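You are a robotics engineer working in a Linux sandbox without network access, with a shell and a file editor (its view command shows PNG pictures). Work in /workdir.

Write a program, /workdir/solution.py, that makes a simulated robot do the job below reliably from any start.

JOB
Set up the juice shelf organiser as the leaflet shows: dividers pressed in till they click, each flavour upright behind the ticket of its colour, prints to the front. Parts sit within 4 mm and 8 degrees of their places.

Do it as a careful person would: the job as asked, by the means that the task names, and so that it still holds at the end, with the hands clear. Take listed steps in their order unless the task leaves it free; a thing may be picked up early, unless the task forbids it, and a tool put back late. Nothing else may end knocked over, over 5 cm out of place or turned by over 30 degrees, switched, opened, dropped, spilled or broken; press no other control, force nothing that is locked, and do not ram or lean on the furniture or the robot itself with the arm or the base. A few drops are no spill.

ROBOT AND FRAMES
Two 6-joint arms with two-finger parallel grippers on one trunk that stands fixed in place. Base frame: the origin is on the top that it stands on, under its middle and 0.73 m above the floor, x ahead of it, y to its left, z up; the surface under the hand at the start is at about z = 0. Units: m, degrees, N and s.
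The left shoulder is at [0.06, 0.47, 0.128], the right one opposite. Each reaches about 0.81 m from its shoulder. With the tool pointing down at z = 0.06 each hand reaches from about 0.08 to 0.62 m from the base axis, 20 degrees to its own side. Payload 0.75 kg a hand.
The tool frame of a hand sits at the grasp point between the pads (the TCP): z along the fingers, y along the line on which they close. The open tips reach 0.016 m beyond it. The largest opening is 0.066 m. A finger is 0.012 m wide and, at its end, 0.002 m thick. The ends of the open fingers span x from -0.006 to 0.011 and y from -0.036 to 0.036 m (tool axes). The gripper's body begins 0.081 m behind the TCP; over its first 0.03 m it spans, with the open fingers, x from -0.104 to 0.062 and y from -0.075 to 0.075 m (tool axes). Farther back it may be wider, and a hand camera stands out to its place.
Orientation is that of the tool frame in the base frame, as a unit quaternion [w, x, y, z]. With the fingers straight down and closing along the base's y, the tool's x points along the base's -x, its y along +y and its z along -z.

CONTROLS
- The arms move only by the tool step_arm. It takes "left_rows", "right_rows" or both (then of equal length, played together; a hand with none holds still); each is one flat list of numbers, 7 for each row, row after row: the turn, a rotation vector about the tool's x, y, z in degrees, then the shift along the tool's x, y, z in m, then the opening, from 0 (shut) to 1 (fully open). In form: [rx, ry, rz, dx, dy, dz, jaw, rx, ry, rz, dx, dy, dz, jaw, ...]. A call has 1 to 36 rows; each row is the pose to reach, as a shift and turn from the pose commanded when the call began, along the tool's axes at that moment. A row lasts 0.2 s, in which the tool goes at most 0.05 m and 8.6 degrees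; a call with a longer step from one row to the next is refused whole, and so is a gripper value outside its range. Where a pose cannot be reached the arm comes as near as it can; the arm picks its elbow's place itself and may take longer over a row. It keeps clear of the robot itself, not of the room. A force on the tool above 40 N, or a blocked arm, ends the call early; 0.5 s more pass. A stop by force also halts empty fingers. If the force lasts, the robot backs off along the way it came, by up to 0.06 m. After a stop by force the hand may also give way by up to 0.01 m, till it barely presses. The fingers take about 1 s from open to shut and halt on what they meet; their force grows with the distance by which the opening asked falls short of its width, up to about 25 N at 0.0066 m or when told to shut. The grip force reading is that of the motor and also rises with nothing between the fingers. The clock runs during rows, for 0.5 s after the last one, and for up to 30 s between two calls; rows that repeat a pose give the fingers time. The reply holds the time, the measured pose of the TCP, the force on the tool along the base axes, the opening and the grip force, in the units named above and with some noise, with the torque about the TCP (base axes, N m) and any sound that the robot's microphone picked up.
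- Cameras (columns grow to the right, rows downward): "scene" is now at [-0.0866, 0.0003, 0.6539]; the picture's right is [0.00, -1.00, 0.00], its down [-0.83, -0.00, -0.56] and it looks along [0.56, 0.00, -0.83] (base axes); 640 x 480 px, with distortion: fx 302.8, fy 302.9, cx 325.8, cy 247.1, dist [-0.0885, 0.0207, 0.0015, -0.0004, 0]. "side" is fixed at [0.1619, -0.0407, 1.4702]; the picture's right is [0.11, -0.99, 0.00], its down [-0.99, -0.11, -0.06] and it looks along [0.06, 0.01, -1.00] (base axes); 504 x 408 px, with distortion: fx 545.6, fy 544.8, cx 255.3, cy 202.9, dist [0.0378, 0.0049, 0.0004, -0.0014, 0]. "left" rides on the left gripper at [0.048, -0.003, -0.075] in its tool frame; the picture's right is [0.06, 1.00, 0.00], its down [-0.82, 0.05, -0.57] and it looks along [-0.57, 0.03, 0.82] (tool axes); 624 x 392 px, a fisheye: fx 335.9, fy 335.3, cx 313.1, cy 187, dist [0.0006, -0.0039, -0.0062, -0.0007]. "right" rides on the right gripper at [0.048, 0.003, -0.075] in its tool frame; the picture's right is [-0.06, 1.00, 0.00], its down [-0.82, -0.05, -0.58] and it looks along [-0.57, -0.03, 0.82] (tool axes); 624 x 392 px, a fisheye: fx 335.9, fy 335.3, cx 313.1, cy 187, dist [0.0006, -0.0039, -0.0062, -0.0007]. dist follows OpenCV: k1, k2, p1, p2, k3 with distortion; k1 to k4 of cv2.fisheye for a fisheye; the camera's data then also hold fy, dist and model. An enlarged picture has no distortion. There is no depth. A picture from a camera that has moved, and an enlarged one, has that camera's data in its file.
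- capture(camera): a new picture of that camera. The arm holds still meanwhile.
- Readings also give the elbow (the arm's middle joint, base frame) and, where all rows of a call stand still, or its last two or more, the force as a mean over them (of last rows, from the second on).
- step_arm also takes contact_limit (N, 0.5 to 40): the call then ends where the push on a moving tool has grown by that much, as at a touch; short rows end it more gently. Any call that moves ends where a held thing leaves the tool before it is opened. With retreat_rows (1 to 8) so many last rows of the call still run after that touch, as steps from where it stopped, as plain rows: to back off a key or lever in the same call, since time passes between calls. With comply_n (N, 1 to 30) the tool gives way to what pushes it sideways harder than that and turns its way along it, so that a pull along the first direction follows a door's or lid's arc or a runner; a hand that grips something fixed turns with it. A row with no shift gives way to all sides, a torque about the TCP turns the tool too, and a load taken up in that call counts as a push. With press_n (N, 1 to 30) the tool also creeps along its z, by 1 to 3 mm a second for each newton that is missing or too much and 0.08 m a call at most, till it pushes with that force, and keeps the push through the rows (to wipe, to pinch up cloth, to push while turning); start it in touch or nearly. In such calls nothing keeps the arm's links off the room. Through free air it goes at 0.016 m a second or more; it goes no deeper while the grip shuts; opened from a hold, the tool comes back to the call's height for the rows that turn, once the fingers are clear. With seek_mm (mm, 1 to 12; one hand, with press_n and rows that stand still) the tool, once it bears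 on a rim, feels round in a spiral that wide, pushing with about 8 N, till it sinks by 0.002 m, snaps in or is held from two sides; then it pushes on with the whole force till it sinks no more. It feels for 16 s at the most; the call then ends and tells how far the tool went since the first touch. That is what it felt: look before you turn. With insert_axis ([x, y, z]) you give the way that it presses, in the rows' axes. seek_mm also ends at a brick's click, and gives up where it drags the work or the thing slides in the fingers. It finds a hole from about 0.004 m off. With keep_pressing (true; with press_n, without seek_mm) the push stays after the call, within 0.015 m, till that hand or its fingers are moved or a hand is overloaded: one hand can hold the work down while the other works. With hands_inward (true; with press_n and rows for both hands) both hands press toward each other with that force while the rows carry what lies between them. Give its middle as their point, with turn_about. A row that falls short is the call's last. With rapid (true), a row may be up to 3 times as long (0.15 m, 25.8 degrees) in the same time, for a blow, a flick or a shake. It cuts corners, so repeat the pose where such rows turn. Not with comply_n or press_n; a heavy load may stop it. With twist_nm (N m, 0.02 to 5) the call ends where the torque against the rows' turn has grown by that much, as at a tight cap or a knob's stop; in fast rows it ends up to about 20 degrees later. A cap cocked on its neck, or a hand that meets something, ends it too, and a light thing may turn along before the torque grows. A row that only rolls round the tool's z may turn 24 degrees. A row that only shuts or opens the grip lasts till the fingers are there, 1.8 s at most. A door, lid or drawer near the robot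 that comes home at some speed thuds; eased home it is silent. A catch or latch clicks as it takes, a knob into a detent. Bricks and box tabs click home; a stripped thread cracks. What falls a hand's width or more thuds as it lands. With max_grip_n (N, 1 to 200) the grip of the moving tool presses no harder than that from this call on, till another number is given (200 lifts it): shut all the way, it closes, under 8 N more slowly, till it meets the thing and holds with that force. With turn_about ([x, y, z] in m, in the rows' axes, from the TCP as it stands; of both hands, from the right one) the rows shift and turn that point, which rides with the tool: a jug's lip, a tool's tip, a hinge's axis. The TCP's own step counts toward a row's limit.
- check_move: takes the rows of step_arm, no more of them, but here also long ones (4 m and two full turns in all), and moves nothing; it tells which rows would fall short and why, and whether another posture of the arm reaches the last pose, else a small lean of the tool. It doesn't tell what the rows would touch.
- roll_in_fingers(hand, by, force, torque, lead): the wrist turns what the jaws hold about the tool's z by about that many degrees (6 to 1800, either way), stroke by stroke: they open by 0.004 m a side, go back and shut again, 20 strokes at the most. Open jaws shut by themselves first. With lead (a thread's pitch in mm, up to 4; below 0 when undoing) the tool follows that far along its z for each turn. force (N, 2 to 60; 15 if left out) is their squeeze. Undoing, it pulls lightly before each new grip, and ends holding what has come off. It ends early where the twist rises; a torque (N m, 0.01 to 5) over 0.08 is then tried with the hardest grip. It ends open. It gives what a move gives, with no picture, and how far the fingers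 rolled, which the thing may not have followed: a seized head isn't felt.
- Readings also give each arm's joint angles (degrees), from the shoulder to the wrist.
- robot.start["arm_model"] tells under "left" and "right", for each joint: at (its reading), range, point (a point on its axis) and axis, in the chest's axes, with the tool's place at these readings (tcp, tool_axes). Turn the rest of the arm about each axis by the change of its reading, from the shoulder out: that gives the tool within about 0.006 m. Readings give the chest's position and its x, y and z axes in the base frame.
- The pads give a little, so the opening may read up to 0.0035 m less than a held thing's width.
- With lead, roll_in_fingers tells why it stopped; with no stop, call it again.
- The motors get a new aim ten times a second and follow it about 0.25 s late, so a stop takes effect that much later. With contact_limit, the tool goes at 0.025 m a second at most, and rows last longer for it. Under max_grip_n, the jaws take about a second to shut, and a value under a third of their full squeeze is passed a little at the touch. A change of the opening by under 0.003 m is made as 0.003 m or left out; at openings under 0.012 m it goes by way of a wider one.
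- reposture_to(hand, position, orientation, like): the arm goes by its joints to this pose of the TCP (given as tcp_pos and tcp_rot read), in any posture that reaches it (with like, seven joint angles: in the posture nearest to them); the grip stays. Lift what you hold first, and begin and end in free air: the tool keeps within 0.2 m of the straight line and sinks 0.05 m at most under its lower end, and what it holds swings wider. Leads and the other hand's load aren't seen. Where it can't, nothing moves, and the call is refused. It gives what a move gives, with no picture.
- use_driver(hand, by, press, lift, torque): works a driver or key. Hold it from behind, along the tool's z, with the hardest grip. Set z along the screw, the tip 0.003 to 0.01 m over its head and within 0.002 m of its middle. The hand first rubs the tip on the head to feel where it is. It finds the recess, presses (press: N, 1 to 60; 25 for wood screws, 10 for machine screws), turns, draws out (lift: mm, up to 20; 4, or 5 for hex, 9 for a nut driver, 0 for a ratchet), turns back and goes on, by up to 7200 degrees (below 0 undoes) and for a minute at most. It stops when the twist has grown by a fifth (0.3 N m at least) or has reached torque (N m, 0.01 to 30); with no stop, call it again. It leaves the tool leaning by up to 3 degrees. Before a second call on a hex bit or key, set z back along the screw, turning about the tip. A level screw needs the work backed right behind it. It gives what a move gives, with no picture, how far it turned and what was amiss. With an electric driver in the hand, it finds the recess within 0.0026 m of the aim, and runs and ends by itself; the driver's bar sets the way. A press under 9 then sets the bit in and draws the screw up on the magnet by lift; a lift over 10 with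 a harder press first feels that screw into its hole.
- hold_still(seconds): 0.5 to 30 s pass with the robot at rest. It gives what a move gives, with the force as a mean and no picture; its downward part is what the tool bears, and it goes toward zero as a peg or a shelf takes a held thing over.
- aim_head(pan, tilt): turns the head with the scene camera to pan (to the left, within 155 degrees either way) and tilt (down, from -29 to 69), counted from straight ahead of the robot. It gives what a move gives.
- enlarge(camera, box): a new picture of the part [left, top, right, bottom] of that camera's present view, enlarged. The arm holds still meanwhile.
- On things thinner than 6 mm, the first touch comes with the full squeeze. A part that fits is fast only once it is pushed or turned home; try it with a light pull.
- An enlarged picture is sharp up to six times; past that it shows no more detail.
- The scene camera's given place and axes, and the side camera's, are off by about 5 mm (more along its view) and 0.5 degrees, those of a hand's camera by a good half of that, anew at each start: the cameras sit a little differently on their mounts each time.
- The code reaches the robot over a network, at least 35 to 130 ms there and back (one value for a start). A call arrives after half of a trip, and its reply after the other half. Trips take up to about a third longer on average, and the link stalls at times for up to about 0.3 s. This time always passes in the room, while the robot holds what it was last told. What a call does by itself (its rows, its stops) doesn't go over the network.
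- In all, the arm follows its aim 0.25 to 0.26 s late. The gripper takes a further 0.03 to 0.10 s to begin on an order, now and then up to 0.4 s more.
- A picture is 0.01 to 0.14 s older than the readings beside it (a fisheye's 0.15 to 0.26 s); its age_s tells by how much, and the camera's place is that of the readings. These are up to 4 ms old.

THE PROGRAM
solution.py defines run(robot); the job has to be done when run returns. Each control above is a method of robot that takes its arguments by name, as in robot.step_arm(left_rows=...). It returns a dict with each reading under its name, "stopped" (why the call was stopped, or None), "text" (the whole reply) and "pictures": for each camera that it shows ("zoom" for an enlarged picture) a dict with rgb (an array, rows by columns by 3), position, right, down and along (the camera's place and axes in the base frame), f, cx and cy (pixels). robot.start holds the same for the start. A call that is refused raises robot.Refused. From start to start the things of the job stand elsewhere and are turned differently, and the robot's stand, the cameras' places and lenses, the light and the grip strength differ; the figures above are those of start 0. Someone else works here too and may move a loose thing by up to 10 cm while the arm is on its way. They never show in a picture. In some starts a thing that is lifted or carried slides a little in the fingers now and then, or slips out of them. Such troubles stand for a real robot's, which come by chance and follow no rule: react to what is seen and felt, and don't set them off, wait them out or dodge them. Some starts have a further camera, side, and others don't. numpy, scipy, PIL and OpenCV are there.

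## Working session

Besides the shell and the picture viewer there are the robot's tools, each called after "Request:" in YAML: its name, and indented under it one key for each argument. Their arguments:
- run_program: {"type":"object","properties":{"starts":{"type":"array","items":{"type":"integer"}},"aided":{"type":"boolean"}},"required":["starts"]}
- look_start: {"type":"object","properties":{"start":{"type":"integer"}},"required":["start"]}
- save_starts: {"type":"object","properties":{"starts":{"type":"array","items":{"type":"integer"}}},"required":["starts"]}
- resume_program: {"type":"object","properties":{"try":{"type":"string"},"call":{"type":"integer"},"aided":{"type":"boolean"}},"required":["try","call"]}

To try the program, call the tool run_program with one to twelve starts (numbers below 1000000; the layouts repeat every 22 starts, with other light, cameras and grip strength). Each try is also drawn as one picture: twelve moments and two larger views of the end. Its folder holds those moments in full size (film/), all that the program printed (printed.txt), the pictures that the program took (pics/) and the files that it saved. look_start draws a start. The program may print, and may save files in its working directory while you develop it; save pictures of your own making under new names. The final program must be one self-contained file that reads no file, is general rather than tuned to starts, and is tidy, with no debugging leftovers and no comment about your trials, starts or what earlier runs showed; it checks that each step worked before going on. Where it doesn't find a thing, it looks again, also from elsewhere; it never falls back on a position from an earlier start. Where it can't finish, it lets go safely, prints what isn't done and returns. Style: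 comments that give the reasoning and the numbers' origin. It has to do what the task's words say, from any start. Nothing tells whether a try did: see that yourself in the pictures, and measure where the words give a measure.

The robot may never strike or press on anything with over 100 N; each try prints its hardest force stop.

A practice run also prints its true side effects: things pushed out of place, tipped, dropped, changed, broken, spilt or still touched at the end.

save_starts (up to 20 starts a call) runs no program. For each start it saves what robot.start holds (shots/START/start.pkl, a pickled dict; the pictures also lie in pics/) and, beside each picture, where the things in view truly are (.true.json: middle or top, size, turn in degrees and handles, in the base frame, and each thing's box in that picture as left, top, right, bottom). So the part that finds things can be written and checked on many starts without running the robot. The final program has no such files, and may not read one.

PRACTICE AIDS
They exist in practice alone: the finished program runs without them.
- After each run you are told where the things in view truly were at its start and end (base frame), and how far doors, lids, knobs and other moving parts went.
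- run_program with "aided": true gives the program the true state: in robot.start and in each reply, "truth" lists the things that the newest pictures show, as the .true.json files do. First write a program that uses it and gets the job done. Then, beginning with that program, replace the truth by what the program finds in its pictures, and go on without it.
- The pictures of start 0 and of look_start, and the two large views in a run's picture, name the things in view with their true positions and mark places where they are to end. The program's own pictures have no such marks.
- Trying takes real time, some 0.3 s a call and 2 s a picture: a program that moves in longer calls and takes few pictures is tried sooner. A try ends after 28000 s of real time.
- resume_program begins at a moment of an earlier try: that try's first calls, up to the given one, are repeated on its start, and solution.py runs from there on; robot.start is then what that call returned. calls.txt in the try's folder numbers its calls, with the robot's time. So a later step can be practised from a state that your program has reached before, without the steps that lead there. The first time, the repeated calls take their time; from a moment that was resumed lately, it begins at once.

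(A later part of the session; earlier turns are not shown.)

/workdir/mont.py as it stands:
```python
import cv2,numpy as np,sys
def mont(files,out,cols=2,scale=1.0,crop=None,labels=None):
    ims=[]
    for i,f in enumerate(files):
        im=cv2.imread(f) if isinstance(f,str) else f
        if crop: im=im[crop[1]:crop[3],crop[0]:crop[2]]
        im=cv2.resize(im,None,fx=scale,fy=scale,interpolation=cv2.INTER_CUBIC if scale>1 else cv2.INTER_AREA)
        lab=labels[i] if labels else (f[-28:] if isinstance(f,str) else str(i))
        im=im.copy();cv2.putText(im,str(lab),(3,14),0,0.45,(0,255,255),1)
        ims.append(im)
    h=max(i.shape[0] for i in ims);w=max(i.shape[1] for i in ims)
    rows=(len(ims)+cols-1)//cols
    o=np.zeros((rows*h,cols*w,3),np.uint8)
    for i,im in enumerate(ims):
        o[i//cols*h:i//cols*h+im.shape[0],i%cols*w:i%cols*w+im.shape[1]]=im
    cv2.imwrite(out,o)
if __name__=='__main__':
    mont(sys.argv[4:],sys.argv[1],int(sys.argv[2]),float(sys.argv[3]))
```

```bash
cd /workdir && cat src/i_plan.py
```

```text
# ------------------------------------------------------------------ grips

# The tool's pose in the thing's frame, the width between the pads, how much less good it is than the best,
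# and whether the thing may be set into the deck with it.
Grip = collections.namedtuple("Grip", "tool width cost final")
# How a hand gets to a thing and away with it: its opening, how far it backs off empty, the shifts that lift the
# thing clear, and how tight all that is.
Access = collections.namedtuple("Access", "opening back lifts cost")
Move = collections.namedtuple("Move", "cost arm body grip goal access")

# Where each part can be pinched: the point (mm), the closing axis, the width (mm), the cost, and whether final.
# Pads on the edges of a plate are set 2 mm towards one face, so that the tips stay off the top if it lies flat.
PINCHES = {
    CARTON: [((0, 0, 99), EX, 47, 0, True), ((0, 0, 99), EY, 38, 0.3, False)] +
            [((0, 0, z), axis, width, cost, False) for z, cost in ((64, 0.3), (54, 0.5), (22, 0.5))
             for axis, width in ((EX, 47), (EY, 38))],
    STOP: [((0, -12, 62), EY, 4, 0, True), ((0, -12, 60), EX, 36, 0.4, True), ((0, -3, 25), EX, 6, 0.5, True)] +
          [((x, -12, 62), EY, 4, 0.2, True) for x in (-8, 8)] +
          [((0, y, z), EX, 36, 0.7, True) for y in (-13.5, -10.2) for z in (60, 42)] +
          [((0, 0, 5), EX, 16, 1.0, False), ((0, 4, 13), EX, 36, 1.0, False), ((0, 0, 5), EY, 22, 1.0, False)],
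    DIVIDER: [((0, 0, 35), EX, 4, 0, True)],
    TICKET: [((0, 0, 32), EY, 4, 0, True)],
}
# A carton of 0.2 kg needs 2 N or so; a hard grip would dent it.
SQUEEZE = collections.defaultdict(lambda: 200, {CARTON: 11})


@functools.lru_cache(maxsize=None)
def grips(shape):
    """Each pinch from all round its closing axis, as far as the fingers and the palm stay clear of the thing."""
    found, thing = [], Pieces([Body(shape, np.eye(4))])
    for point, axis, width, cost, final in PINCHES[shape]:
        first = -EZ if axis[2] == 0 else -EX
        for y, angle in itertools.product((axis, -axis), np.radians(np.arange(0, 360, 10))):
            z = rot(axis * angle) @ first
            R = np.array([np.cross(y, z), y, z]).T
            tool = pose(R, np.array(point) * MM - R @ PADS)
            if min(thing.gap(hand_bodies(tool, (width + more) * MM)) for more in (2, 8)) > 0:
                found.append(Grip(tool, width * MM, cost, final))
    return found


def stance_cost(arm, body, grip, T):
    """How awkward it is for an arm to have a thing at T in a grip, whatever is around; infinite if it can't be."""
    tool = T @ grip.tool
    lean = math.acos(np.clip(-tool[2, 2], -1, 1))
    # Pads hardly resist a swing, so a carton has to hang under them or be held at its middle.
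    if lean > 72 * DEG or body.shape is CARTON and math.dist(apply(tool, PADS)[:2], apply(T, CARTON.middle)[:2]) > 11 * MM:
        return math.inf
    q, above = arm.joints(tool), arm.joints(shift(z=0.035) @ tool)
    if q is None or above is None:
        return math.inf
    spare = min(np.minimum(q - LOW, HIGH - q).min(), np.minimum(above - LOW, HIGH - above).min())
    return 0.6 * (lean / (45 * DEG)) ** 2 + 0.6 * max(0, 1 - spare / (15 * DEG))


def access(space, body, grip, T, plays):
    """The Access to a thing at T, or None.  The fingers open by the best of the `plays` on each side."""
    arm, tool, own = space.arm, T @ grip.tool, Pieces([body.at(T)])
    q = arm.joints(tool)
    if q is None or space.gap(q, grip.width) < 0.2 * MM or space.arm_gap(q) < 4 * MM:
        return None

    def reached(pose_):
        there = arm.joints(pose_)
        return there is not None and np.abs(there - q).max() < 60 * DEG and space.arm_gap(there) > 4 * MM

    openings = [min(FULL_OPENING, grip.width + 2 * play * MM) for play in plays]
    room = [min(space.hand_gap(tool, w), (w - grip.width) / 2, own.gap(hand_bodies(tool, w)) + 2 * MM) for w in openings]
    opening, gap = next((w, r) for w, r in zip(openings, room) if r > max(room) - 0.4 * MM)
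    if gap < 0.2 * MM:
        return None
    for back in np.array([15, 30, 45, 60, 80, 100, 125]) * MM:
        there = tool @ shift(z=-back)
        free = min(space.hand_gap(there, opening), own.gap(hand_bodies(there, opening)) + 2 * MM)
        if free < min(gap, 2 * MM) - MM or not reached(there):
            return None
        if back > 0.04 and free > 11 * MM:
            break
    else:
        return None

    def gaps(offset):
        moved = shift(*offset)
        return space.things.each_gap(hand_bodies(moved @ tool, grip.width) + [body.at(moved @ T)])

    # Nothing may come nearer to the thing than it is to begin with, or than 2 mm, give or take 1 mm.
    floor = np.minimum(gaps(0 * EZ), 2 * MM) - MM
    sideways = [rot(EZ * (yaw_of(T) + k * math.pi / 2)) @ EX * 0.02 for k in range(4)]
    for up in np.array([14, 27, 40, 54, 75, 100, 135])[:, None] * MM * EZ:
        if (gaps(up) < floor).any() or not reached(shift(*up) @ tool):
            return None
        for lifts in [[up]] + [[up, up + step] for step in sideways] if up[2] > 0.02 else ():
            if gaps(lifts[-1]).min() > 11.5 * MM and (len(lifts) == 1 or (gaps(sum(lifts) / 2) >= floor).all() and
                                                      reached(shift(*lifts[-1]) @ tool)):
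                return Access(opening, back, lifts, 0.25 * max(0, 5 - gap / MM))
    return None


# ------------------------------------------------------------------ choosing moves

TAKING, LEAVING = (9, 6, 4, 2.5), (4, 2.5)  # mm of play on each side of a thing


class Planner:
    def __init__(self, world):
        self.world = world
        self.failures = collections.Counter()  # makes the next try a different one

    def best(self, bodies, goals, final, arms=None, without=()):
        """The best Move of one of the bodies to one of the goals (cost, pose), or None."""
        options = []
        for arm, body in itertools.product(arms or self.world.arms, bodies):
            if arm.held is body:
                takes = [(0.0, arm.grip)]
            elif arm.held or body not in self.world.things:
                continue
            else:
                # Of equal grips, that is better which the hand is already turned for.
                takes = [(grip.cost + stance_cost(arm, body, grip, body.T) + self.failures[body, id(grip)] +
                          0.3 * min(1, apart(arm.T, body.T @ grip.tool)[1] / (30 * DEG)), grip)
                         for grip in grips(body.shape) if grip.final or not final]
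            takes = sorted((t for t in takes if t[0] < math.inf), key=lambda t: t[0])
            space, fit = self.world.space(arm, body, *without), []
            for cost, grip in takes:
                if len(fit) < (60 if final else 24):
                    way = arm.held or access(space, body, grip, body.T, TAKING)
                    fit += [(cost + (0 if arm.held else way.cost), grip, way)] if way else []
            options += [(cost + extra + stance_cost(arm, body, grip, goal), arm, body, grip, goal, way, space)
                        for cost, grip, way in fit for extra, goal in goals]
        best = None
        for cost, arm, body, grip, goal, way, space in sorted(options, key=lambda o: o[0])[:400]:
            if cost >= (best.cost if best else math.inf):
                break
            there = access(space, body, grip, goal, LEAVING)
            if there and (not best or cost + there.cost < best.cost):
                best = Move(cost + there.cost, arm, body, grip, goal, way)
        return best

    def free_spots(self, body, kept_clear):
        """Places with room around them, wholly on the top or on one plate, each with a cost."""
        world, cell = self.world, 5 * MM
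        origin = np.array([REACHED[0][0], REACHED[1][0]])
        taken = np.zeros([int(np.ptp(span) / cell) for span in REACHED[::-1]], np.uint8)
        pedestals = [arm.bodies()[0] for arm in world.arms]
        for other in world.bodies(body) + world.fixed + pedestals + kept_clear:
            for k, solid in enumerate(other.shape.solids):
                hull = cv2.convexHull(np.round((apply(other.T, solid.core)[:, :2] - origin) / cell).astype(np.int32))
                if k == 0 and other in (world.tray, world.board):
                    cv2.polylines(taken, [hull], True, 1)
                else:
                    cv2.fillConvexPoly(taken, hull, 1)
        room = cv2.distanceTransform(1 - taken, cv2.DIST_L2, 5) * cell
        spots = []
        # Both arms work well within these bounds, and the cloths lie beyond them.
        for x, y in itertools.product(np.arange(0.12, 0.47, 0.01), np.arange(-0.38, 0.385, 0.01)):
            clear = room[tuple(np.round(((x, y) - origin) / cell).astype(int)[::-1])]
            reach = min(math.dist((x, y), arm.shoulder[:2, 3]) for arm in world.arms)
            if clear > 0.032 and 0.2 < reach < 0.5:
                spots.append((15 * max(0, 0.08 - clear) + 1.5 * math.dist((x, y), body.middle[:2]), x, y))
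        chosen = []
        for cost, x, y in sorted(spots):
            if len(chosen) < 9 and all(math.dist((x, y), p[:2]) > 0.06 for _, p in chosen):
                chosen.append((cost, np.array([x, y, level_at((x, y), world.flats)])))
        return chosen

    def aside(self, body, kept_clear=(), without=()):
        """A Move that stands a thing on a free spot, or failing that, lays it down there."""
        spots = self.free_spots(body, list(kept_clear))
        for ups in ([EZ], face_ups(body.shape)):
            goals = []
            for R in turns_about_z(ups, 30):
                middle = R @ body.shape.middle
                drop = np.r_[middle[:2], (body.shape.rim @ R[2]).min()]
                # Lying down is only a way to turn it, so it has to come nearer to upright or change its face.
                if len(ups) == 1 or R[2, 2] > -0.5 and np.linalg.norm(R[2] - body.T[2, :3]) > 0.5 or body not in self.world.things:
                    goals += [(cost + 1 - R[2, 2], pose(R, place - drop)) for cost, place in spots[:9 if len(ups) == 1 else 3]]
            goals = [(cost, T) for cost, T in goals if apart(T, body.T)[0] > 0.02 or apart(T, body.T)[1] > 20 * DEG]
            move = self.best([body], goals, False, without=without)
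            if move:
                return move
        return None

    def in_the_way(self, move, loose):
        """Those of the loose things that the hand or its load would meet on a move."""
        swept = []
        for T in (move.body.T, move.goal):
            tool = T @ move.grip.tool
            for step in np.linspace(0, 0.06, 4):
                swept += hand_bodies(tool @ shift(z=-step), min(FULL_OPENING, move.grip.width + 8 * MM))
                swept += [move.body.at(shift(z=step) @ T)]
        return Pieces(loose).near(swept, 8 * MM)

    def burdens(self, body, loose):
        """The loose things that lie or lean on a body."""
        touching = Pieces([b for b in loose if b is not body]).near([body], 3 * MM)
        return [b for b in touching if unsteadiness(b, [f for f in self.world.flats if f is not body]) > 2 * MM]

    # -- the deck

    @staticmethod
    def work_places():
        """Poses of the deck, with costs, in which both arms reach all of it with the tool nearly upright: its long
        side points away from the robot, midway between the shoulders and as near as the head's post allows."""
        return [(4 * abs(x - 0.22) + 12 * abs(y - 0.005) + abs(yaw) / 40 + 0.3 * flip,
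                 flat_pose(x, y, 0, yaw * DEG + flip * math.pi))
                for x in (0.205, 0.22, 0.24) for y in (-0.01, 0.005, 0.02) for yaw in (-12, 0, 12) for flip in (0, 1)]

    def deck_way(self, loose):
        """The poses along which to slide the deck to a work place, and the loose things that are in the way."""
        world, start, options = self.world, self.world.deck.T, []
        riders = [b for b in world.things if b.on is world.deck and b not in loose]
        hard = Pieces(world.bodies(world.deck, *loose, *riders) + world.fixed)
        floor = np.minimum(hard.each_gap([world.deck]), 9 * MM) - 2 * MM
        for cost, goal in self.work_places():
            angle = wrap(yaw_of(goal) - yaw_of(start))
            for pivot in (None, goal[:2, 3], start[:2, 3], (0.22, -0.03), (0.22, 0.03), (0.27, 0), (0.32, 0)):
                way = [start, goal] if pivot is None else [start, *(flat_pose(*pivot, 0, yaw_of(T)) for T in (start, goal)), goal]
                length = sum(apart(a, b)[0] for a, b in zip(way, way[1:]))
                options.append((cost + 0.25 * abs(angle) + length, way))
        best = (math.inf, None, [])
        for cost, way in sorted(options, key=lambda o: o[0]):
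            if cost >= best[0]:
                break
            poses = [nudge(a, between(a, b) * t) for a, b in zip(way, way[1:])
                     for t in np.linspace(0, 1, 2 + int((apart(a, b)[0] + 0.14 * apart(a, b)[1]) / 0.012))[1:]]
            if all((hard.each_gap([world.deck.at(T)]) >= floor).all() for T in poses):
                met = Pieces(loose).near([world.deck.at(T) for T in [start] + poses], 12 * MM)
                if cost + 0.8 * len(met) < best[0]:
                    best = (cost + 0.8 * len(met), poses, met)
        return best[1:]

    def deck_grip(self, poses, loose):
        """An arm and a Grip for sliding the deck, and the loose things that are in the hand's way.
        The fingers go 9 mm into two of the sockets, or pinch a divider that has clicked in."""
        world, deck = self.world, self.world.deck
        choices = [Grip(shift(x * MM, 36 * MM, 10 * MM) @ turn(EX, lean * DEG) @ pointing_down(0, 0, 0, side * math.pi / 2) @
                        shift(*-PADS), 49.4 * MM, abs(lean) / 20, False)
                   for x in (-33, 33) for side in (-1, 1) for lean in (0, -10, 10, -20, 20)]
        options = [(arm, grip, None) for arm in world.arms for grip in choices]
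        for body in world.things:
            if body.on is deck and body.shape is DIVIDER and body not in loose:
                options += [(arm, grip._replace(tool=inv(deck.T) @ body.T @ grip.tool, cost=1), body)
                            for arm in world.arms for grip in grips(DIVIDER) if grip.tool[2, 2] < -0.9]
        found = []
        for arm, grip, handle in options:
            opening = grip.width + 7 * MM
            tools = [T @ grip.tool for T in [shift(z=0.05) @ deck.T, deck.T] + poses[::2] + [shift(z=0.05) @ poses[-1]]]
            path = [arm.joints(T) for T in tools]
            if any(q is None for q in path) or np.abs(np.diff(path, axis=0)).max() > 40 * DEG:
                continue
            riders = [b for b in world.things if b.on is deck and b not in loose]
            space = world.space(arm, deck, *loose, *riders)
            if (Pieces([b for b in riders if b is not handle]).gap(hand_bodies(tools[1], opening)) > MM and
                    all(space.gap(q, opening) > 3 * MM for q in path)):
                met = Pieces(loose).near([b for T in tools for b in hand_bodies(T, opening)], 8 * MM)
                spare = min(np.minimum(q - LOW, HIGH - q).min() for q in path)
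                found.append((grip.cost + 2 * len(met) + max(0, 1 - spare / (20 * DEG)), arm, grip, met))
        return min(found, key=lambda f: f[0])[1:] if found else None
```

```bash
cd /workdir && cat src/j_work.py; cat exp/p1.py; cat dev.py
```

```text
# ------------------------------------------------------------------ the job


class Seat:
    """A place in the deck for one part.  Slots and sockets are `depth` deep."""

    def __init__(self, name, shape, tint, x, y, depth):
        self.name, self.shape, self.tint, self.depth = name, shape, tint, depth * MM
        self.T = shift(x * MM, y * MM, (16 - depth) * MM)
        self.flips = (np.eye(4), turn(EZ, math.pi)) if shape is DIVIDER else (np.eye(4),)
        self.part = None

    def suits(self, body):
        return body.shape is self.shape and body.tint == self.tint

    def poses(self, deck):
        return [deck.T @ self.T @ flip for flip in self.flips]

    def error(self, deck, body):
        """How far the worst of the middles of a part's top and foot is from its place, and by how much it is turned."""
        ends = body.shape.corners.max(0) * [0 * EZ, EZ]
        return min((np.linalg.norm(apply(T, ends) - apply(body.T, ends), axis=1).max(), apart(T, body.T)[1])
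                   for T in self.poses(deck))


def seats_for(lanes):
    """The leaflet's steps in their order.  It draws the rows of cartons 2 mm apart; they get 2 mm more."""
    seats = [Seat("divider", DIVIDER, None, x, 0, 12) for x in SLOTS]
    seats += [Seat("back stop", STOP, "stop", x, 36, 10.5) for x in LANES]
    seats += [Seat(name + " ticket", TICKET, name, x, -66, 12) for x, name in zip(LANES, lanes)]
    return seats + [Seat(f"{row} {name} carton", CARTON, name, x, y, 0)
                    for row, y in (("back", 0), ("front", -42)) for x, name in zip(LANES, lanes)]


class Job:
    GENTLY = dict(speed=0.025, contact_limit=22)  # N; the joints' friction alone reads up to 15

    def __init__(self, world):
        self.world, self.planner, self.seats = world, Planner(world), seats_for(world.lanes)

    @property
    def loose(self):
        """The things that are neither in their seats nor in the tray's slots."""
        seated = [seat.part for seat in self.seats]
        return [b for b in self.world.things if b not in seated and (b.shape in (CARTON, STOP) or tilt_of(b.T) > 5 * DEG)]

    def to_do(self):
        for seat in self.seats:
            if seat.part not in self.world.things:
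                seat.part = None
        return [seat for seat in self.seats if not seat.part]

    # -- skills

    def take(self, move, choose):
        """Goes to a thing, looks at it, grips it and lifts it clear.  `choose` plans anew after the look."""
        world, arm, body = self.world, move.arm, move.body
        world.park(world.other(arm))
        for _ in range(4):
            arm.jaw = move.access.opening / FULL_OPENING
            world.travel(arm, body.T @ move.grip.tool @ shift(z=-move.access.back))
            world.look_at(arm, body)
            move = choose(arm, body)
            if not move:
                return None
            tool = body.T @ move.grip.tool
            over = tool @ shift(z=-move.access.back)
            distance, angle = apart(arm.T, over)
            if distance < 0.022 and angle < 12 * DEG:
                break
        else:
            raise Trouble(f"can't settle on a grip for the {body.name}")
        self.planner.failures[body, id(move.grip)] += 0.7
        self.grip(arm, body, move.grip, move.access.opening, over)
        world.things.remove(body)
        arm.way_out = [shift(*lift) @ arm.T for lift in move.access.lifts]
        self.come_out(arm)
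        return move

    def grip(self, arm, body, grip, opening, over):
        tool = body.T @ grip.tool
        arm.jaw = opening / FULL_OPENING
        arm.go(over, speed=0.06)
        arm.way_out = [over]
        arm.go(tool, **self.GENTLY)
        if apart(arm.T, tool)[0] < 6 * MM:
            arm.settle(tool, 0.8 * MM)
        if apart(arm.T, tool)[0] > 3 * MM:
            raise Trouble(f"the fingers don't get to the {body.name}")
        arm.fingers(0, SQUEEZE[body.shape])
        # The pads give, so the opening reads up to 3.5 mm less than the width.
        if not max(MM, grip.width - 5.5 * MM) < arm.opening < grip.width + 1.5 * MM:
            arm.fingers(opening)
            raise Trouble(f"the fingers missed the {body.name}")
        # Closing has drawn the thing to the middle between the pads.
        off = apply(inv(tool), apply(arm.T, PADS)) - PADS
        arm.held, arm.grip = body, grip._replace(tool=grip.tool @ shift(off[0], 0, off[2]))

    @staticmethod
    def come_out(arm):
        way, arm.way_out = arm.way_out, []
        arm.go(*way, speed=0.06, free=False)

    def hover(self, arm, goals, flat):
        """Brings the held thing over one of the goals, which `goals()` gives as they are then believed to be,
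        and measures there how it sits in the hand.  Returns that goal and its Access."""
        world, body, looked = self.world, arm.held, False
        for _ in range(5):
            move = self.planner.best([body], goals(), False, [arm])
            if not move:
                return None
            way = access(world.space(arm), body, arm.grip, move.goal, LEAVING)
            over = shift(*way.lifts[-1]) @ move.goal @ arm.grip.tool
            distance, angle = apart(arm.T, over)
            if looked and distance < 8 * MM and angle < 5 * DEG:
                return move.goal, way
            world.travel(arm, over)
            views = [world.look(arm, flat)]
            if flat:
                views += world.head_view(apply(arm.T, 0.03 * EZ), flat)
            looked = world.look_in_hand(arm, views) > 0.2
        raise Trouble(f"can't see how the {body.name} sits in the fingers")

    def lower(self, arm, goal, way, depth):
        """Sets the held thing down, or into a hole of that depth.  Returns whether it got there."""
        tool = goal @ arm.grip.tool
        poses = [shift(*lift) @ tool for lift in way.lifts[::-1]]
        arm.go(*poses, speed=0.05)
        arm.way_out = poses[::-1]
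        arm.settle(poses[-1])
        mouth = shift(z=depth + 4 * MM) @ tool
        arm.go(mouth, **self.GENTLY)
        arm.settle(mouth)
        arm.clicked, clicks = False, arm.held.shape is DIVIDER
        # The arm is a spring of about 1.3 N a millimetre, so aiming lower presses harder: up to some 35 N.
        for beyond in np.array([5, 10, 16, 22, 28] if depth else [0.5, 2.5, 5]) * MM:
            arm.go(shift(z=-beyond) @ tool, speed=0.02, free=False, relax=False)
            height = arm.T[2, 3] - tool[2, 3]
            home = arm.clicked if clicks else height < (1.5 * MM if depth else 0.7 * MM)
            if home or depth and height > depth - 2.5 * MM:
                break
        arm.follow([arm.q], free=False)
        return home or height < 2 * MM

    def let_go(self, arm, goal, way):
        body = arm.held
        body.T, arm.held = goal, None
        self.world.add(body)
        arm.way_out = [arm.T @ shift(z=-way.back)]
        arm.fingers(way.opening)
        self.come_out(arm)
        return body

    def put(self, arm, seat=None, goal=None):
        """Puts the held thing into a seat, or down at a goal.  Returns whether there was a way to."""
        world = self.world
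        for _ in range(3):
            found = self.hover(arm, lambda: [(0, T) for T in (seat.poses(world.deck) if seat else [goal])], seat and world.deck)
            if not found:
                return False
            if self.lower(arm, *found, seat.depth if seat else 0):
                break
            self.come_out(arm)
        else:
            raise Trouble(f"the {arm.held.name} doesn't go in")
        body = self.let_go(arm, *found)
        self.planner.failures.clear()
        if seat:
            self.check(arm, seat, body)
        return True

    def check(self, arm, seat, body):
        """Counts a seat as filled if the part is seen well within the job's 4 mm and 8 degrees."""
        world = self.world
        world.things.remove(body)
        offset = inv(world.deck.T) @ body.T
        try:
            world.things.append(body)
            views = [world.look(arm, world.deck)] + world.head_view(body.middle, world.deck)
        finally:
            body.T = world.deck.T @ offset
        aimed = body.T
        share = best_of(views, body, [aimed], world.bodies(), lambda b: [near_to(b, aimed, 2.5 * MM, 2 * DEG)])
        distance, angle = seat.error(world.deck, body)
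        if share < 0.25:
            world.lose(body)
            raise Trouble(f"the {seat.name} didn't stay")
        if distance < 2.6 * MM and angle < 4 * DEG:
            seat.part = body
            body.T = aimed if seat.depth else body.T

    # -- what to do next

    def set_aside(self, body, kept_clear=(), depth=0):
        """Stands a thing on a free spot, or first something that keeps it from being taken."""
        planner, others = self.planner, [b for b in self.loose if b is not body]
        kept_clear = [self.world.deck, *kept_clear]
        for burden in planner.burdens(body, others) if depth < 2 and body in self.world.things else ():
            if self.set_aside(burden, kept_clear, depth + 1):
                return True
        move = planner.aside(body, kept_clear)
        if not move:
            move = depth < 2 and planner.aside(body, kept_clear, others)
            return bool(move) and any(self.set_aside(b, kept_clear, depth + 1) for b in planner.in_the_way(move, others))
        if not move.arm.held:
            move = self.take(move, lambda arm, _: planner.aside(body, kept_clear))
        if move:
            self.put(move.arm, goal=move.goal)
        return True

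    def fill(self, seat):
        """Makes one move towards filling a seat."""
        world, planner = self.world, self.planner
        held = [arm.held for arm in world.arms if arm.held]
        parts = held or [b for b in world.things if seat.suits(b) and all(b is not s.part for s in self.seats)]
        if not parts:
            raise Trouble(f"can't find the {seat.name}")
        if seat.suits(parts[0]):
            free = [b for b in parts if b in held or not planner.burdens(b, self.loose)]
            move = planner.best(free, [(0, T) for T in seat.poses(world.deck)], True)
            if move and move.grip.final:
                if held or self.take(move, lambda arm, body: planner.best([body], [(0, T) for T in seat.poses(world.deck)], True, [arm])):
                    if not self.put(move.arm, seat):
                        self.set_aside(move.body)
                return
            others = [b for b in self.loose if b not in parts]
            move = planner.best(parts, [(0, T) for T in seat.poses(world.deck)], True, without=self.loose)
            if move and not held:
                others = [b for b in self.loose if b is not move.body]
                if any(self.set_aside(b) for b in planner.burdens(move.body, others) + planner.in_the_way(move, others)):
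                    return
        for body in sorted(parts, key=lambda b: tilt_of(b.T) < 10 * DEG):
            if self.set_aside(body):
                return
        raise Trouble(f"no way to take the {seat.name}")

    def deck_is_handy(self):
        T = self.world.deck.T
        return 0.19 < T[0, 3] < 0.255 and -0.02 < T[1, 3] < 0.03 and abs(math.sin(yaw_of(T))) < math.sin(17 * DEG)

    def bring_deck(self):
        """Makes one move towards having the deck where both arms reach all of it."""
        world, deck, loose = self.world, self.world.deck, self.loose
        poses, met = self.planner.deck_way(loose)
        hold = poses and self.planner.deck_grip(poses, loose)
        if not hold:
            raise Trouble("no way to move the deck")
        arm, grip, more = hold
        if met + more:
            if not any(self.set_aside(body, [deck.at(T) for T in poses[::2]] + [deck.at(poses[-1])]) for body in met + more):
                raise Trouble("can't clear the way for the deck")
            return
        world.park(world.other(arm))
        arm.jaw = (grip.width + 7 * MM) / FULL_OPENING
        world.travel(arm, shift(z=0.05) @ deck.T @ grip.tool)
        world.look(arm, deck)
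        self.grip(arm, deck, grip, arm.jaw * FULL_OPENING, shift(z=0.02) @ deck.T @ grip.tool)
        arm.held = None
        try:
            path = [arm.joints(T @ grip.tool) for T in poses]
            if any(q is None for q in path):
                raise Trouble("the deck's way is out of reach")
            arm.follow(path, speed=0.05 if self.seats[-6].part else 0.08, free=False)
        finally:
            world.move_flat(deck, level_part(arm.T @ inv(grip.tool)))
            arm.follow([arm.q], free=False)
            arm.way_out = [shift(z=0.05) @ arm.T]
            arm.fingers(grip.width + 7 * MM)
        self.come_out(arm)
        world.look(arm, deck)

    def recover(self):
        """Gets the hands into free air and looks at the whole table again."""
        world = self.world
        for arm in world.arms:
            if arm.held and (arm.opening < max(MM, arm.grip.width - 5.5 * MM) or "left the tool" in arm.reply["text"]):
                arm.held.T = arm.T @ inv(arm.grip.tool)
                world.missing.append(arm.held)
                arm.held = None
            if arm.way_out:
                self.come_out(arm)
        world.survey()

    def work(self):
        troubled, troubles = False, 0
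        for _ in range(90):
            try:
                if troubled:
                    self.recover()
                troubled, seats = False, self.to_do()
                if not seats:
                    self.world.survey()
                    if not self.to_do():
                        return
                elif self.deck_is_handy() or any(arm.held for arm in self.world.arms):
                    self.fill(seats[0])
                else:
                    self.bring_deck()
            except Trouble as trouble:
                print(f"Looking again: {trouble}")
                troubled, troubles = True, troubles + 1
                if troubles > 12:
                    return


def run(robot):
    cv2.setNumThreads(1)
    world = World(robot)
    world.first_survey()
    for arm in world.arms:
        world.calibrate(arm)
        world.park(arm)
    job = Job(world)
    job.work()
    print("Not done:", [seat.name for seat in job.to_do()])
# offline: kinematic dry run of the whole job
from dev import *
F=pickle.load(open('exp/flat.pkl','rb')); LO=pickle.load(open('exp/loose.pkl','rb'))
def build(s):
    W=World.__new__(World); W.arms=parked()
    W.fixed=[Body(POST_FOOT,np.eye(4),margin=5*MM),Body(POST,np.eye(4),margin=10*MM)]
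    W.deck,W.tray,W.board,W.leaflet=(Body(sh,T,n) for sh,T,n in zip((DECK,TRAY,BOARD,LEAFLET),F[s][1:],('deck','tray','board','leaflet')))
    W.leaflet.margin=3*MM; W.fixed.append(Body(WALL,level_part(W.leaflet.T),margin=.01)); W.things=[]; W.missing=[]; W.lanes=FLAVOURS
    for b in stock_on(W.tray.T): W.add(b)
    for b,n in zip(W.things[4:],('guava','orange','litchi')): b.tint=n; b.name=n+' ticket'
    for t,T in LO[s]: W.add(Body(STOP if t=='stop' else CARTON,T,t,t))
    return W
log=[]
def follow(self,*legs,**k): self.q=legs[-1][-1]
def fingers(self,o,n=0): self.jaw=o/FULL_OPENING; self.opening=o
Arm.follow=follow; Arm.fingers=fingers; Arm.reposture=lambda s,q:None
World.look=lambda *a,**k:None; World.look_at=lambda *a:None; World.head_view=lambda *a:[]; World.look_in_hand=lambda *a:1.0; World.survey=lambda s:[s.park(a) for a in s.arms]
def grip(self,arm,body,g,opening,over):
    arm.go(over,body.T@g.tool); arm.opening=g.width; arm.jaw=0; arm.held,arm.grip=body,g
    log.append(f"{arm.hand[0]}:{body.name[:4]}{180-tilt_of(arm.T)/DEG:.0f}")
def lower(self,arm,goal,way,depth):
    t=goal@arm.grip.tool; arm.go(*[shift(*l)@t for l in way.lifts[::-1]],t); log[-1]+=f">{180-tilt_of(arm.T)/DEG:.0f}"+('' if self.world.deck and level_at(goal[:3,3],[self.world.deck]) else '*'); return True
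def check(self,arm,seat,body): seat.part=body
Job.grip=grip; Job.lower=lower; Job.check=check
for s in map(int,sys.argv[1:]):
    log.clear(); t0=time.time(); W=build(s); J=Job(W); J.work()
    print(s,'left',len(J.to_do()),'%.0fs'%(time.time()-t0),'deck %.0f'%(yaw_of(W.deck.T)/DEG),' '.join(l for l in log if not(l.endswith('0>0') and l[-4].isalpha())),flush=True)
import json,glob,pickle,sys,os
exec(open('/workdir/src/a_math.py').read())
from mont import mont
np.set_printoptions(precision=2,suppress=True,linewidth=170)
def load(f):
    p=json.load(open(f.replace('.png','.json')))
    for k in ('position','right','down','along'): p[k]=np.array(p[k])
    p['rgb']=cv2.imread(f)[:,:,::-1].copy()
    return p
def gam(im,g=0.6): return (255*(im/255.)**g).astype(np.uint8)
def zooms(run): return [load(f) for f in sorted(glob.glob(f'/workdir/runs/{run}/pics/*zoom.png'))]
for _f in [os.path.basename(f)[:-3] for f in sorted(glob.glob('/workdir/src/*.py'))[1:]]: exec(open(f'/workdir/src/{_f}.py').read())
def mkview(p,rig=None): return View(p['rgb'],p['f'],(p['cx'],p['cy']),rig or Rig(camera_pose(p)))
def draw(view,bodies,others=None,s=1.5,g=0.6,gap=3):
    im=cv2.resize(gam(view.rgb,g)[:,:,::-1].copy(),None,fx=s,fy=s,interpolation=cv2.INTER_CUBIC)
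    for b in bodies:
        l=Outline(view,b,bodies if others is None else others,gap=gap,most=3000)
        if not len(l): continue
        m=l.met()
        for uv,k in zip(l.uv,m):
            cv2.circle(im,tuple(int(round(x*16)) for x in ((uv+.5)*s-.5)),12,(0,255,0) if k>.4 else (0,0,255),-1,cv2.LINE_AA,4)
    return im
U=np.array([MM]*3+[DEG]*3)
def rectify(view,O,u,v,ur,vr,s=6,g=.7,grid=10):
    """plane O+u*a+v*b (mm); a to the right, b up"""
    a=np.arange(ur[0],ur[1],1/s); b=np.arange(vr[1],vr[0],-1/s)
    P=np.array(O)+a[None,:,None]*MM*np.array(u)+b[:,None,None]*MM*np.array(v)
    uv=view.project(P).astype(np.float32)
    im=gam(cv2.remap(view.rgb,uv[...,0],uv[...,1],cv2.INTER_CUBIC),g)[:,:,::-1].copy(); o=im.copy()
    for x in range(math.ceil(ur[0]/grid)*grid,int(ur[1]),grid):
        X=int((x-ur[0])*s); cv2.line(o,(X,0),(X,9999),(255,0,0),1); 
        if x%(2*grid)==0: cv2.putText(im,str(x),(X+1,28),0,.4,(255,0,0)); cv2.putText(o,str(x),(X+1,28),0,.4,(255,0,0))
    for y in range(math.ceil(vr[0]/grid)*grid,int(vr[1]),grid):
        Y=int((vr[1]-y)*s); cv2.line(o,(0,Y),(9999,Y),(255,0,0),1); 
        if y%(2*grid)==0: cv2.putText(im,str(y),(0,Y-2),0,.4,(255,0,0));cv2.putText(o,str(y),(0,Y-2),0,.4,(255,0,0))
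    return cv2.addWeighted(im,.7,o,.3,0)
def scene_rig(run='005_start20'):
    log,tr=pickle.load(open(f'/workdir/runs/{run}/log.pkl','rb'))
    Z=zooms(run); d=[t for t in tr if t['name']=='lane deck'][0]
    D=Body(deck_shape(),flat_pose(*d['centre'][:2],0,d['yaw']*DEG))
    rig=Rig(camera_pose(Z[3])); V=[mkview(p,rig) for p in Z[3:8]]; T0=rig.T.copy()
    rig.T=slide(V[0],[D],[],60,[-.02,0,.02])[0]
    align(V[:1],[D],[],[rig],[near_to(rig,T0,.01,2*DEG)]); align(V,[D],[],[rig],[near_to(rig,T0,.01,2*DEG)],(6,3,3))
    return rig
def tune(make,par,cases,steps=(1,.4,.15),verbose=True,sym=None):
    """cases: list of (views, Body, others, free(list), beliefs); coordinate search on support"""
    def score():
        sh=make(**par); tot=0;n=0
        for views,b,others,free,bel in cases:
            b.shape=sh
            if free: align(views,[b],others,free,bel,(3,3))
            for v in views:
                l=Outline(v,b,others,gap=2,most=3000)
                if len(l): m=l.met(1.0); tot+=m.sum(); n+=len(m)
        return tot/n
    best=score()
    for st in steps:
        for rep in range(2):
            for k in par:
                for sg in (1,-1):
                    moved=False
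                    while True:
                        par[k]+=sg*st
                        try: s=score()
                        except Exception: s=0
                        if s>best+1e-4: best=s; moved=True
                        else: par[k]-=sg*st; break
                    if moved: break
        best=score()
    print('%.3f'%best,{k:round(v,2) for k,v in par.items()})
def rundir(s): return f'009_start{s}' if s==8 or s>10 else f'008_start{s}'
def mosaic(pics,f=1100.):
    x0=min(-p['cx']/p['f'] for p in pics); x1=max((639-p['cx'])/p['f'] for p in pics)
    y0=min(-p['cy']/p['f'] for p in pics); y1=max((479-p['cy'])/p['f'] for p in pics)
    W,H=int((x1-x0)*f),int((y1-y0)*f); cx,cy=-x0*f,-y0*f
    out=np.zeros((H,W,3),np.uint8)
    for p in pics:
        k=f/p['f']; A=np.array([[k,0,cx-k*p['cx']],[0,k,cy-k*p['cy']]])
        cv2.warpAffine(p['rgb'],A,(W,H),out,cv2.INTER_LINEAR,cv2.BORDER_TRANSPARENT)
    return dict(pics[0],rgb=out,f=f,cx=cx,cy=cy)

def scene(s,f=1100.):
    if os.path.exists(f'/workdir/exp/sc{s}.pkl'):
        rgb,f,c,T=pickle.load(open(f'/workdir/exp/sc{s}.pkl','rb')); return View(rgb,f,c,Rig(T))
    Z=zooms(rundir(s))[:12]; rig=Rig(camera_pose(Z[0])); m=mosaic(Z,f)
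    V=[mkview(p,rig) for p in Z]; V=V[5:7]+V[9:11]+V[1:3]+[V[i] for i in (4,8,0,7,11,3)]
    return reproject(V,rig,np.eye(4),f,(m['cx'],m['cy']),m['rgb'].shape[1::-1])
def truth(s):
    return pickle.load(open(f'/workdir/runs/{rundir(s)}/log.pkl','rb'))[0]
import time

class FakeRobot:
    def __init__(s,n=0): s.start=pickle.load(open(f'/workdir/shots/{n}/start.pkl','rb'))
def down(x,y,z,yaw=0.0): return flat_pose(x,y,z,yaw)@turn(EY,math.pi)
def parked():
    A=[Arm(FakeRobot(),h) for h in ('left','right')]
    for a in A: a.q=a.joints(down(.27,.48*a.side,.28))
    return A
```

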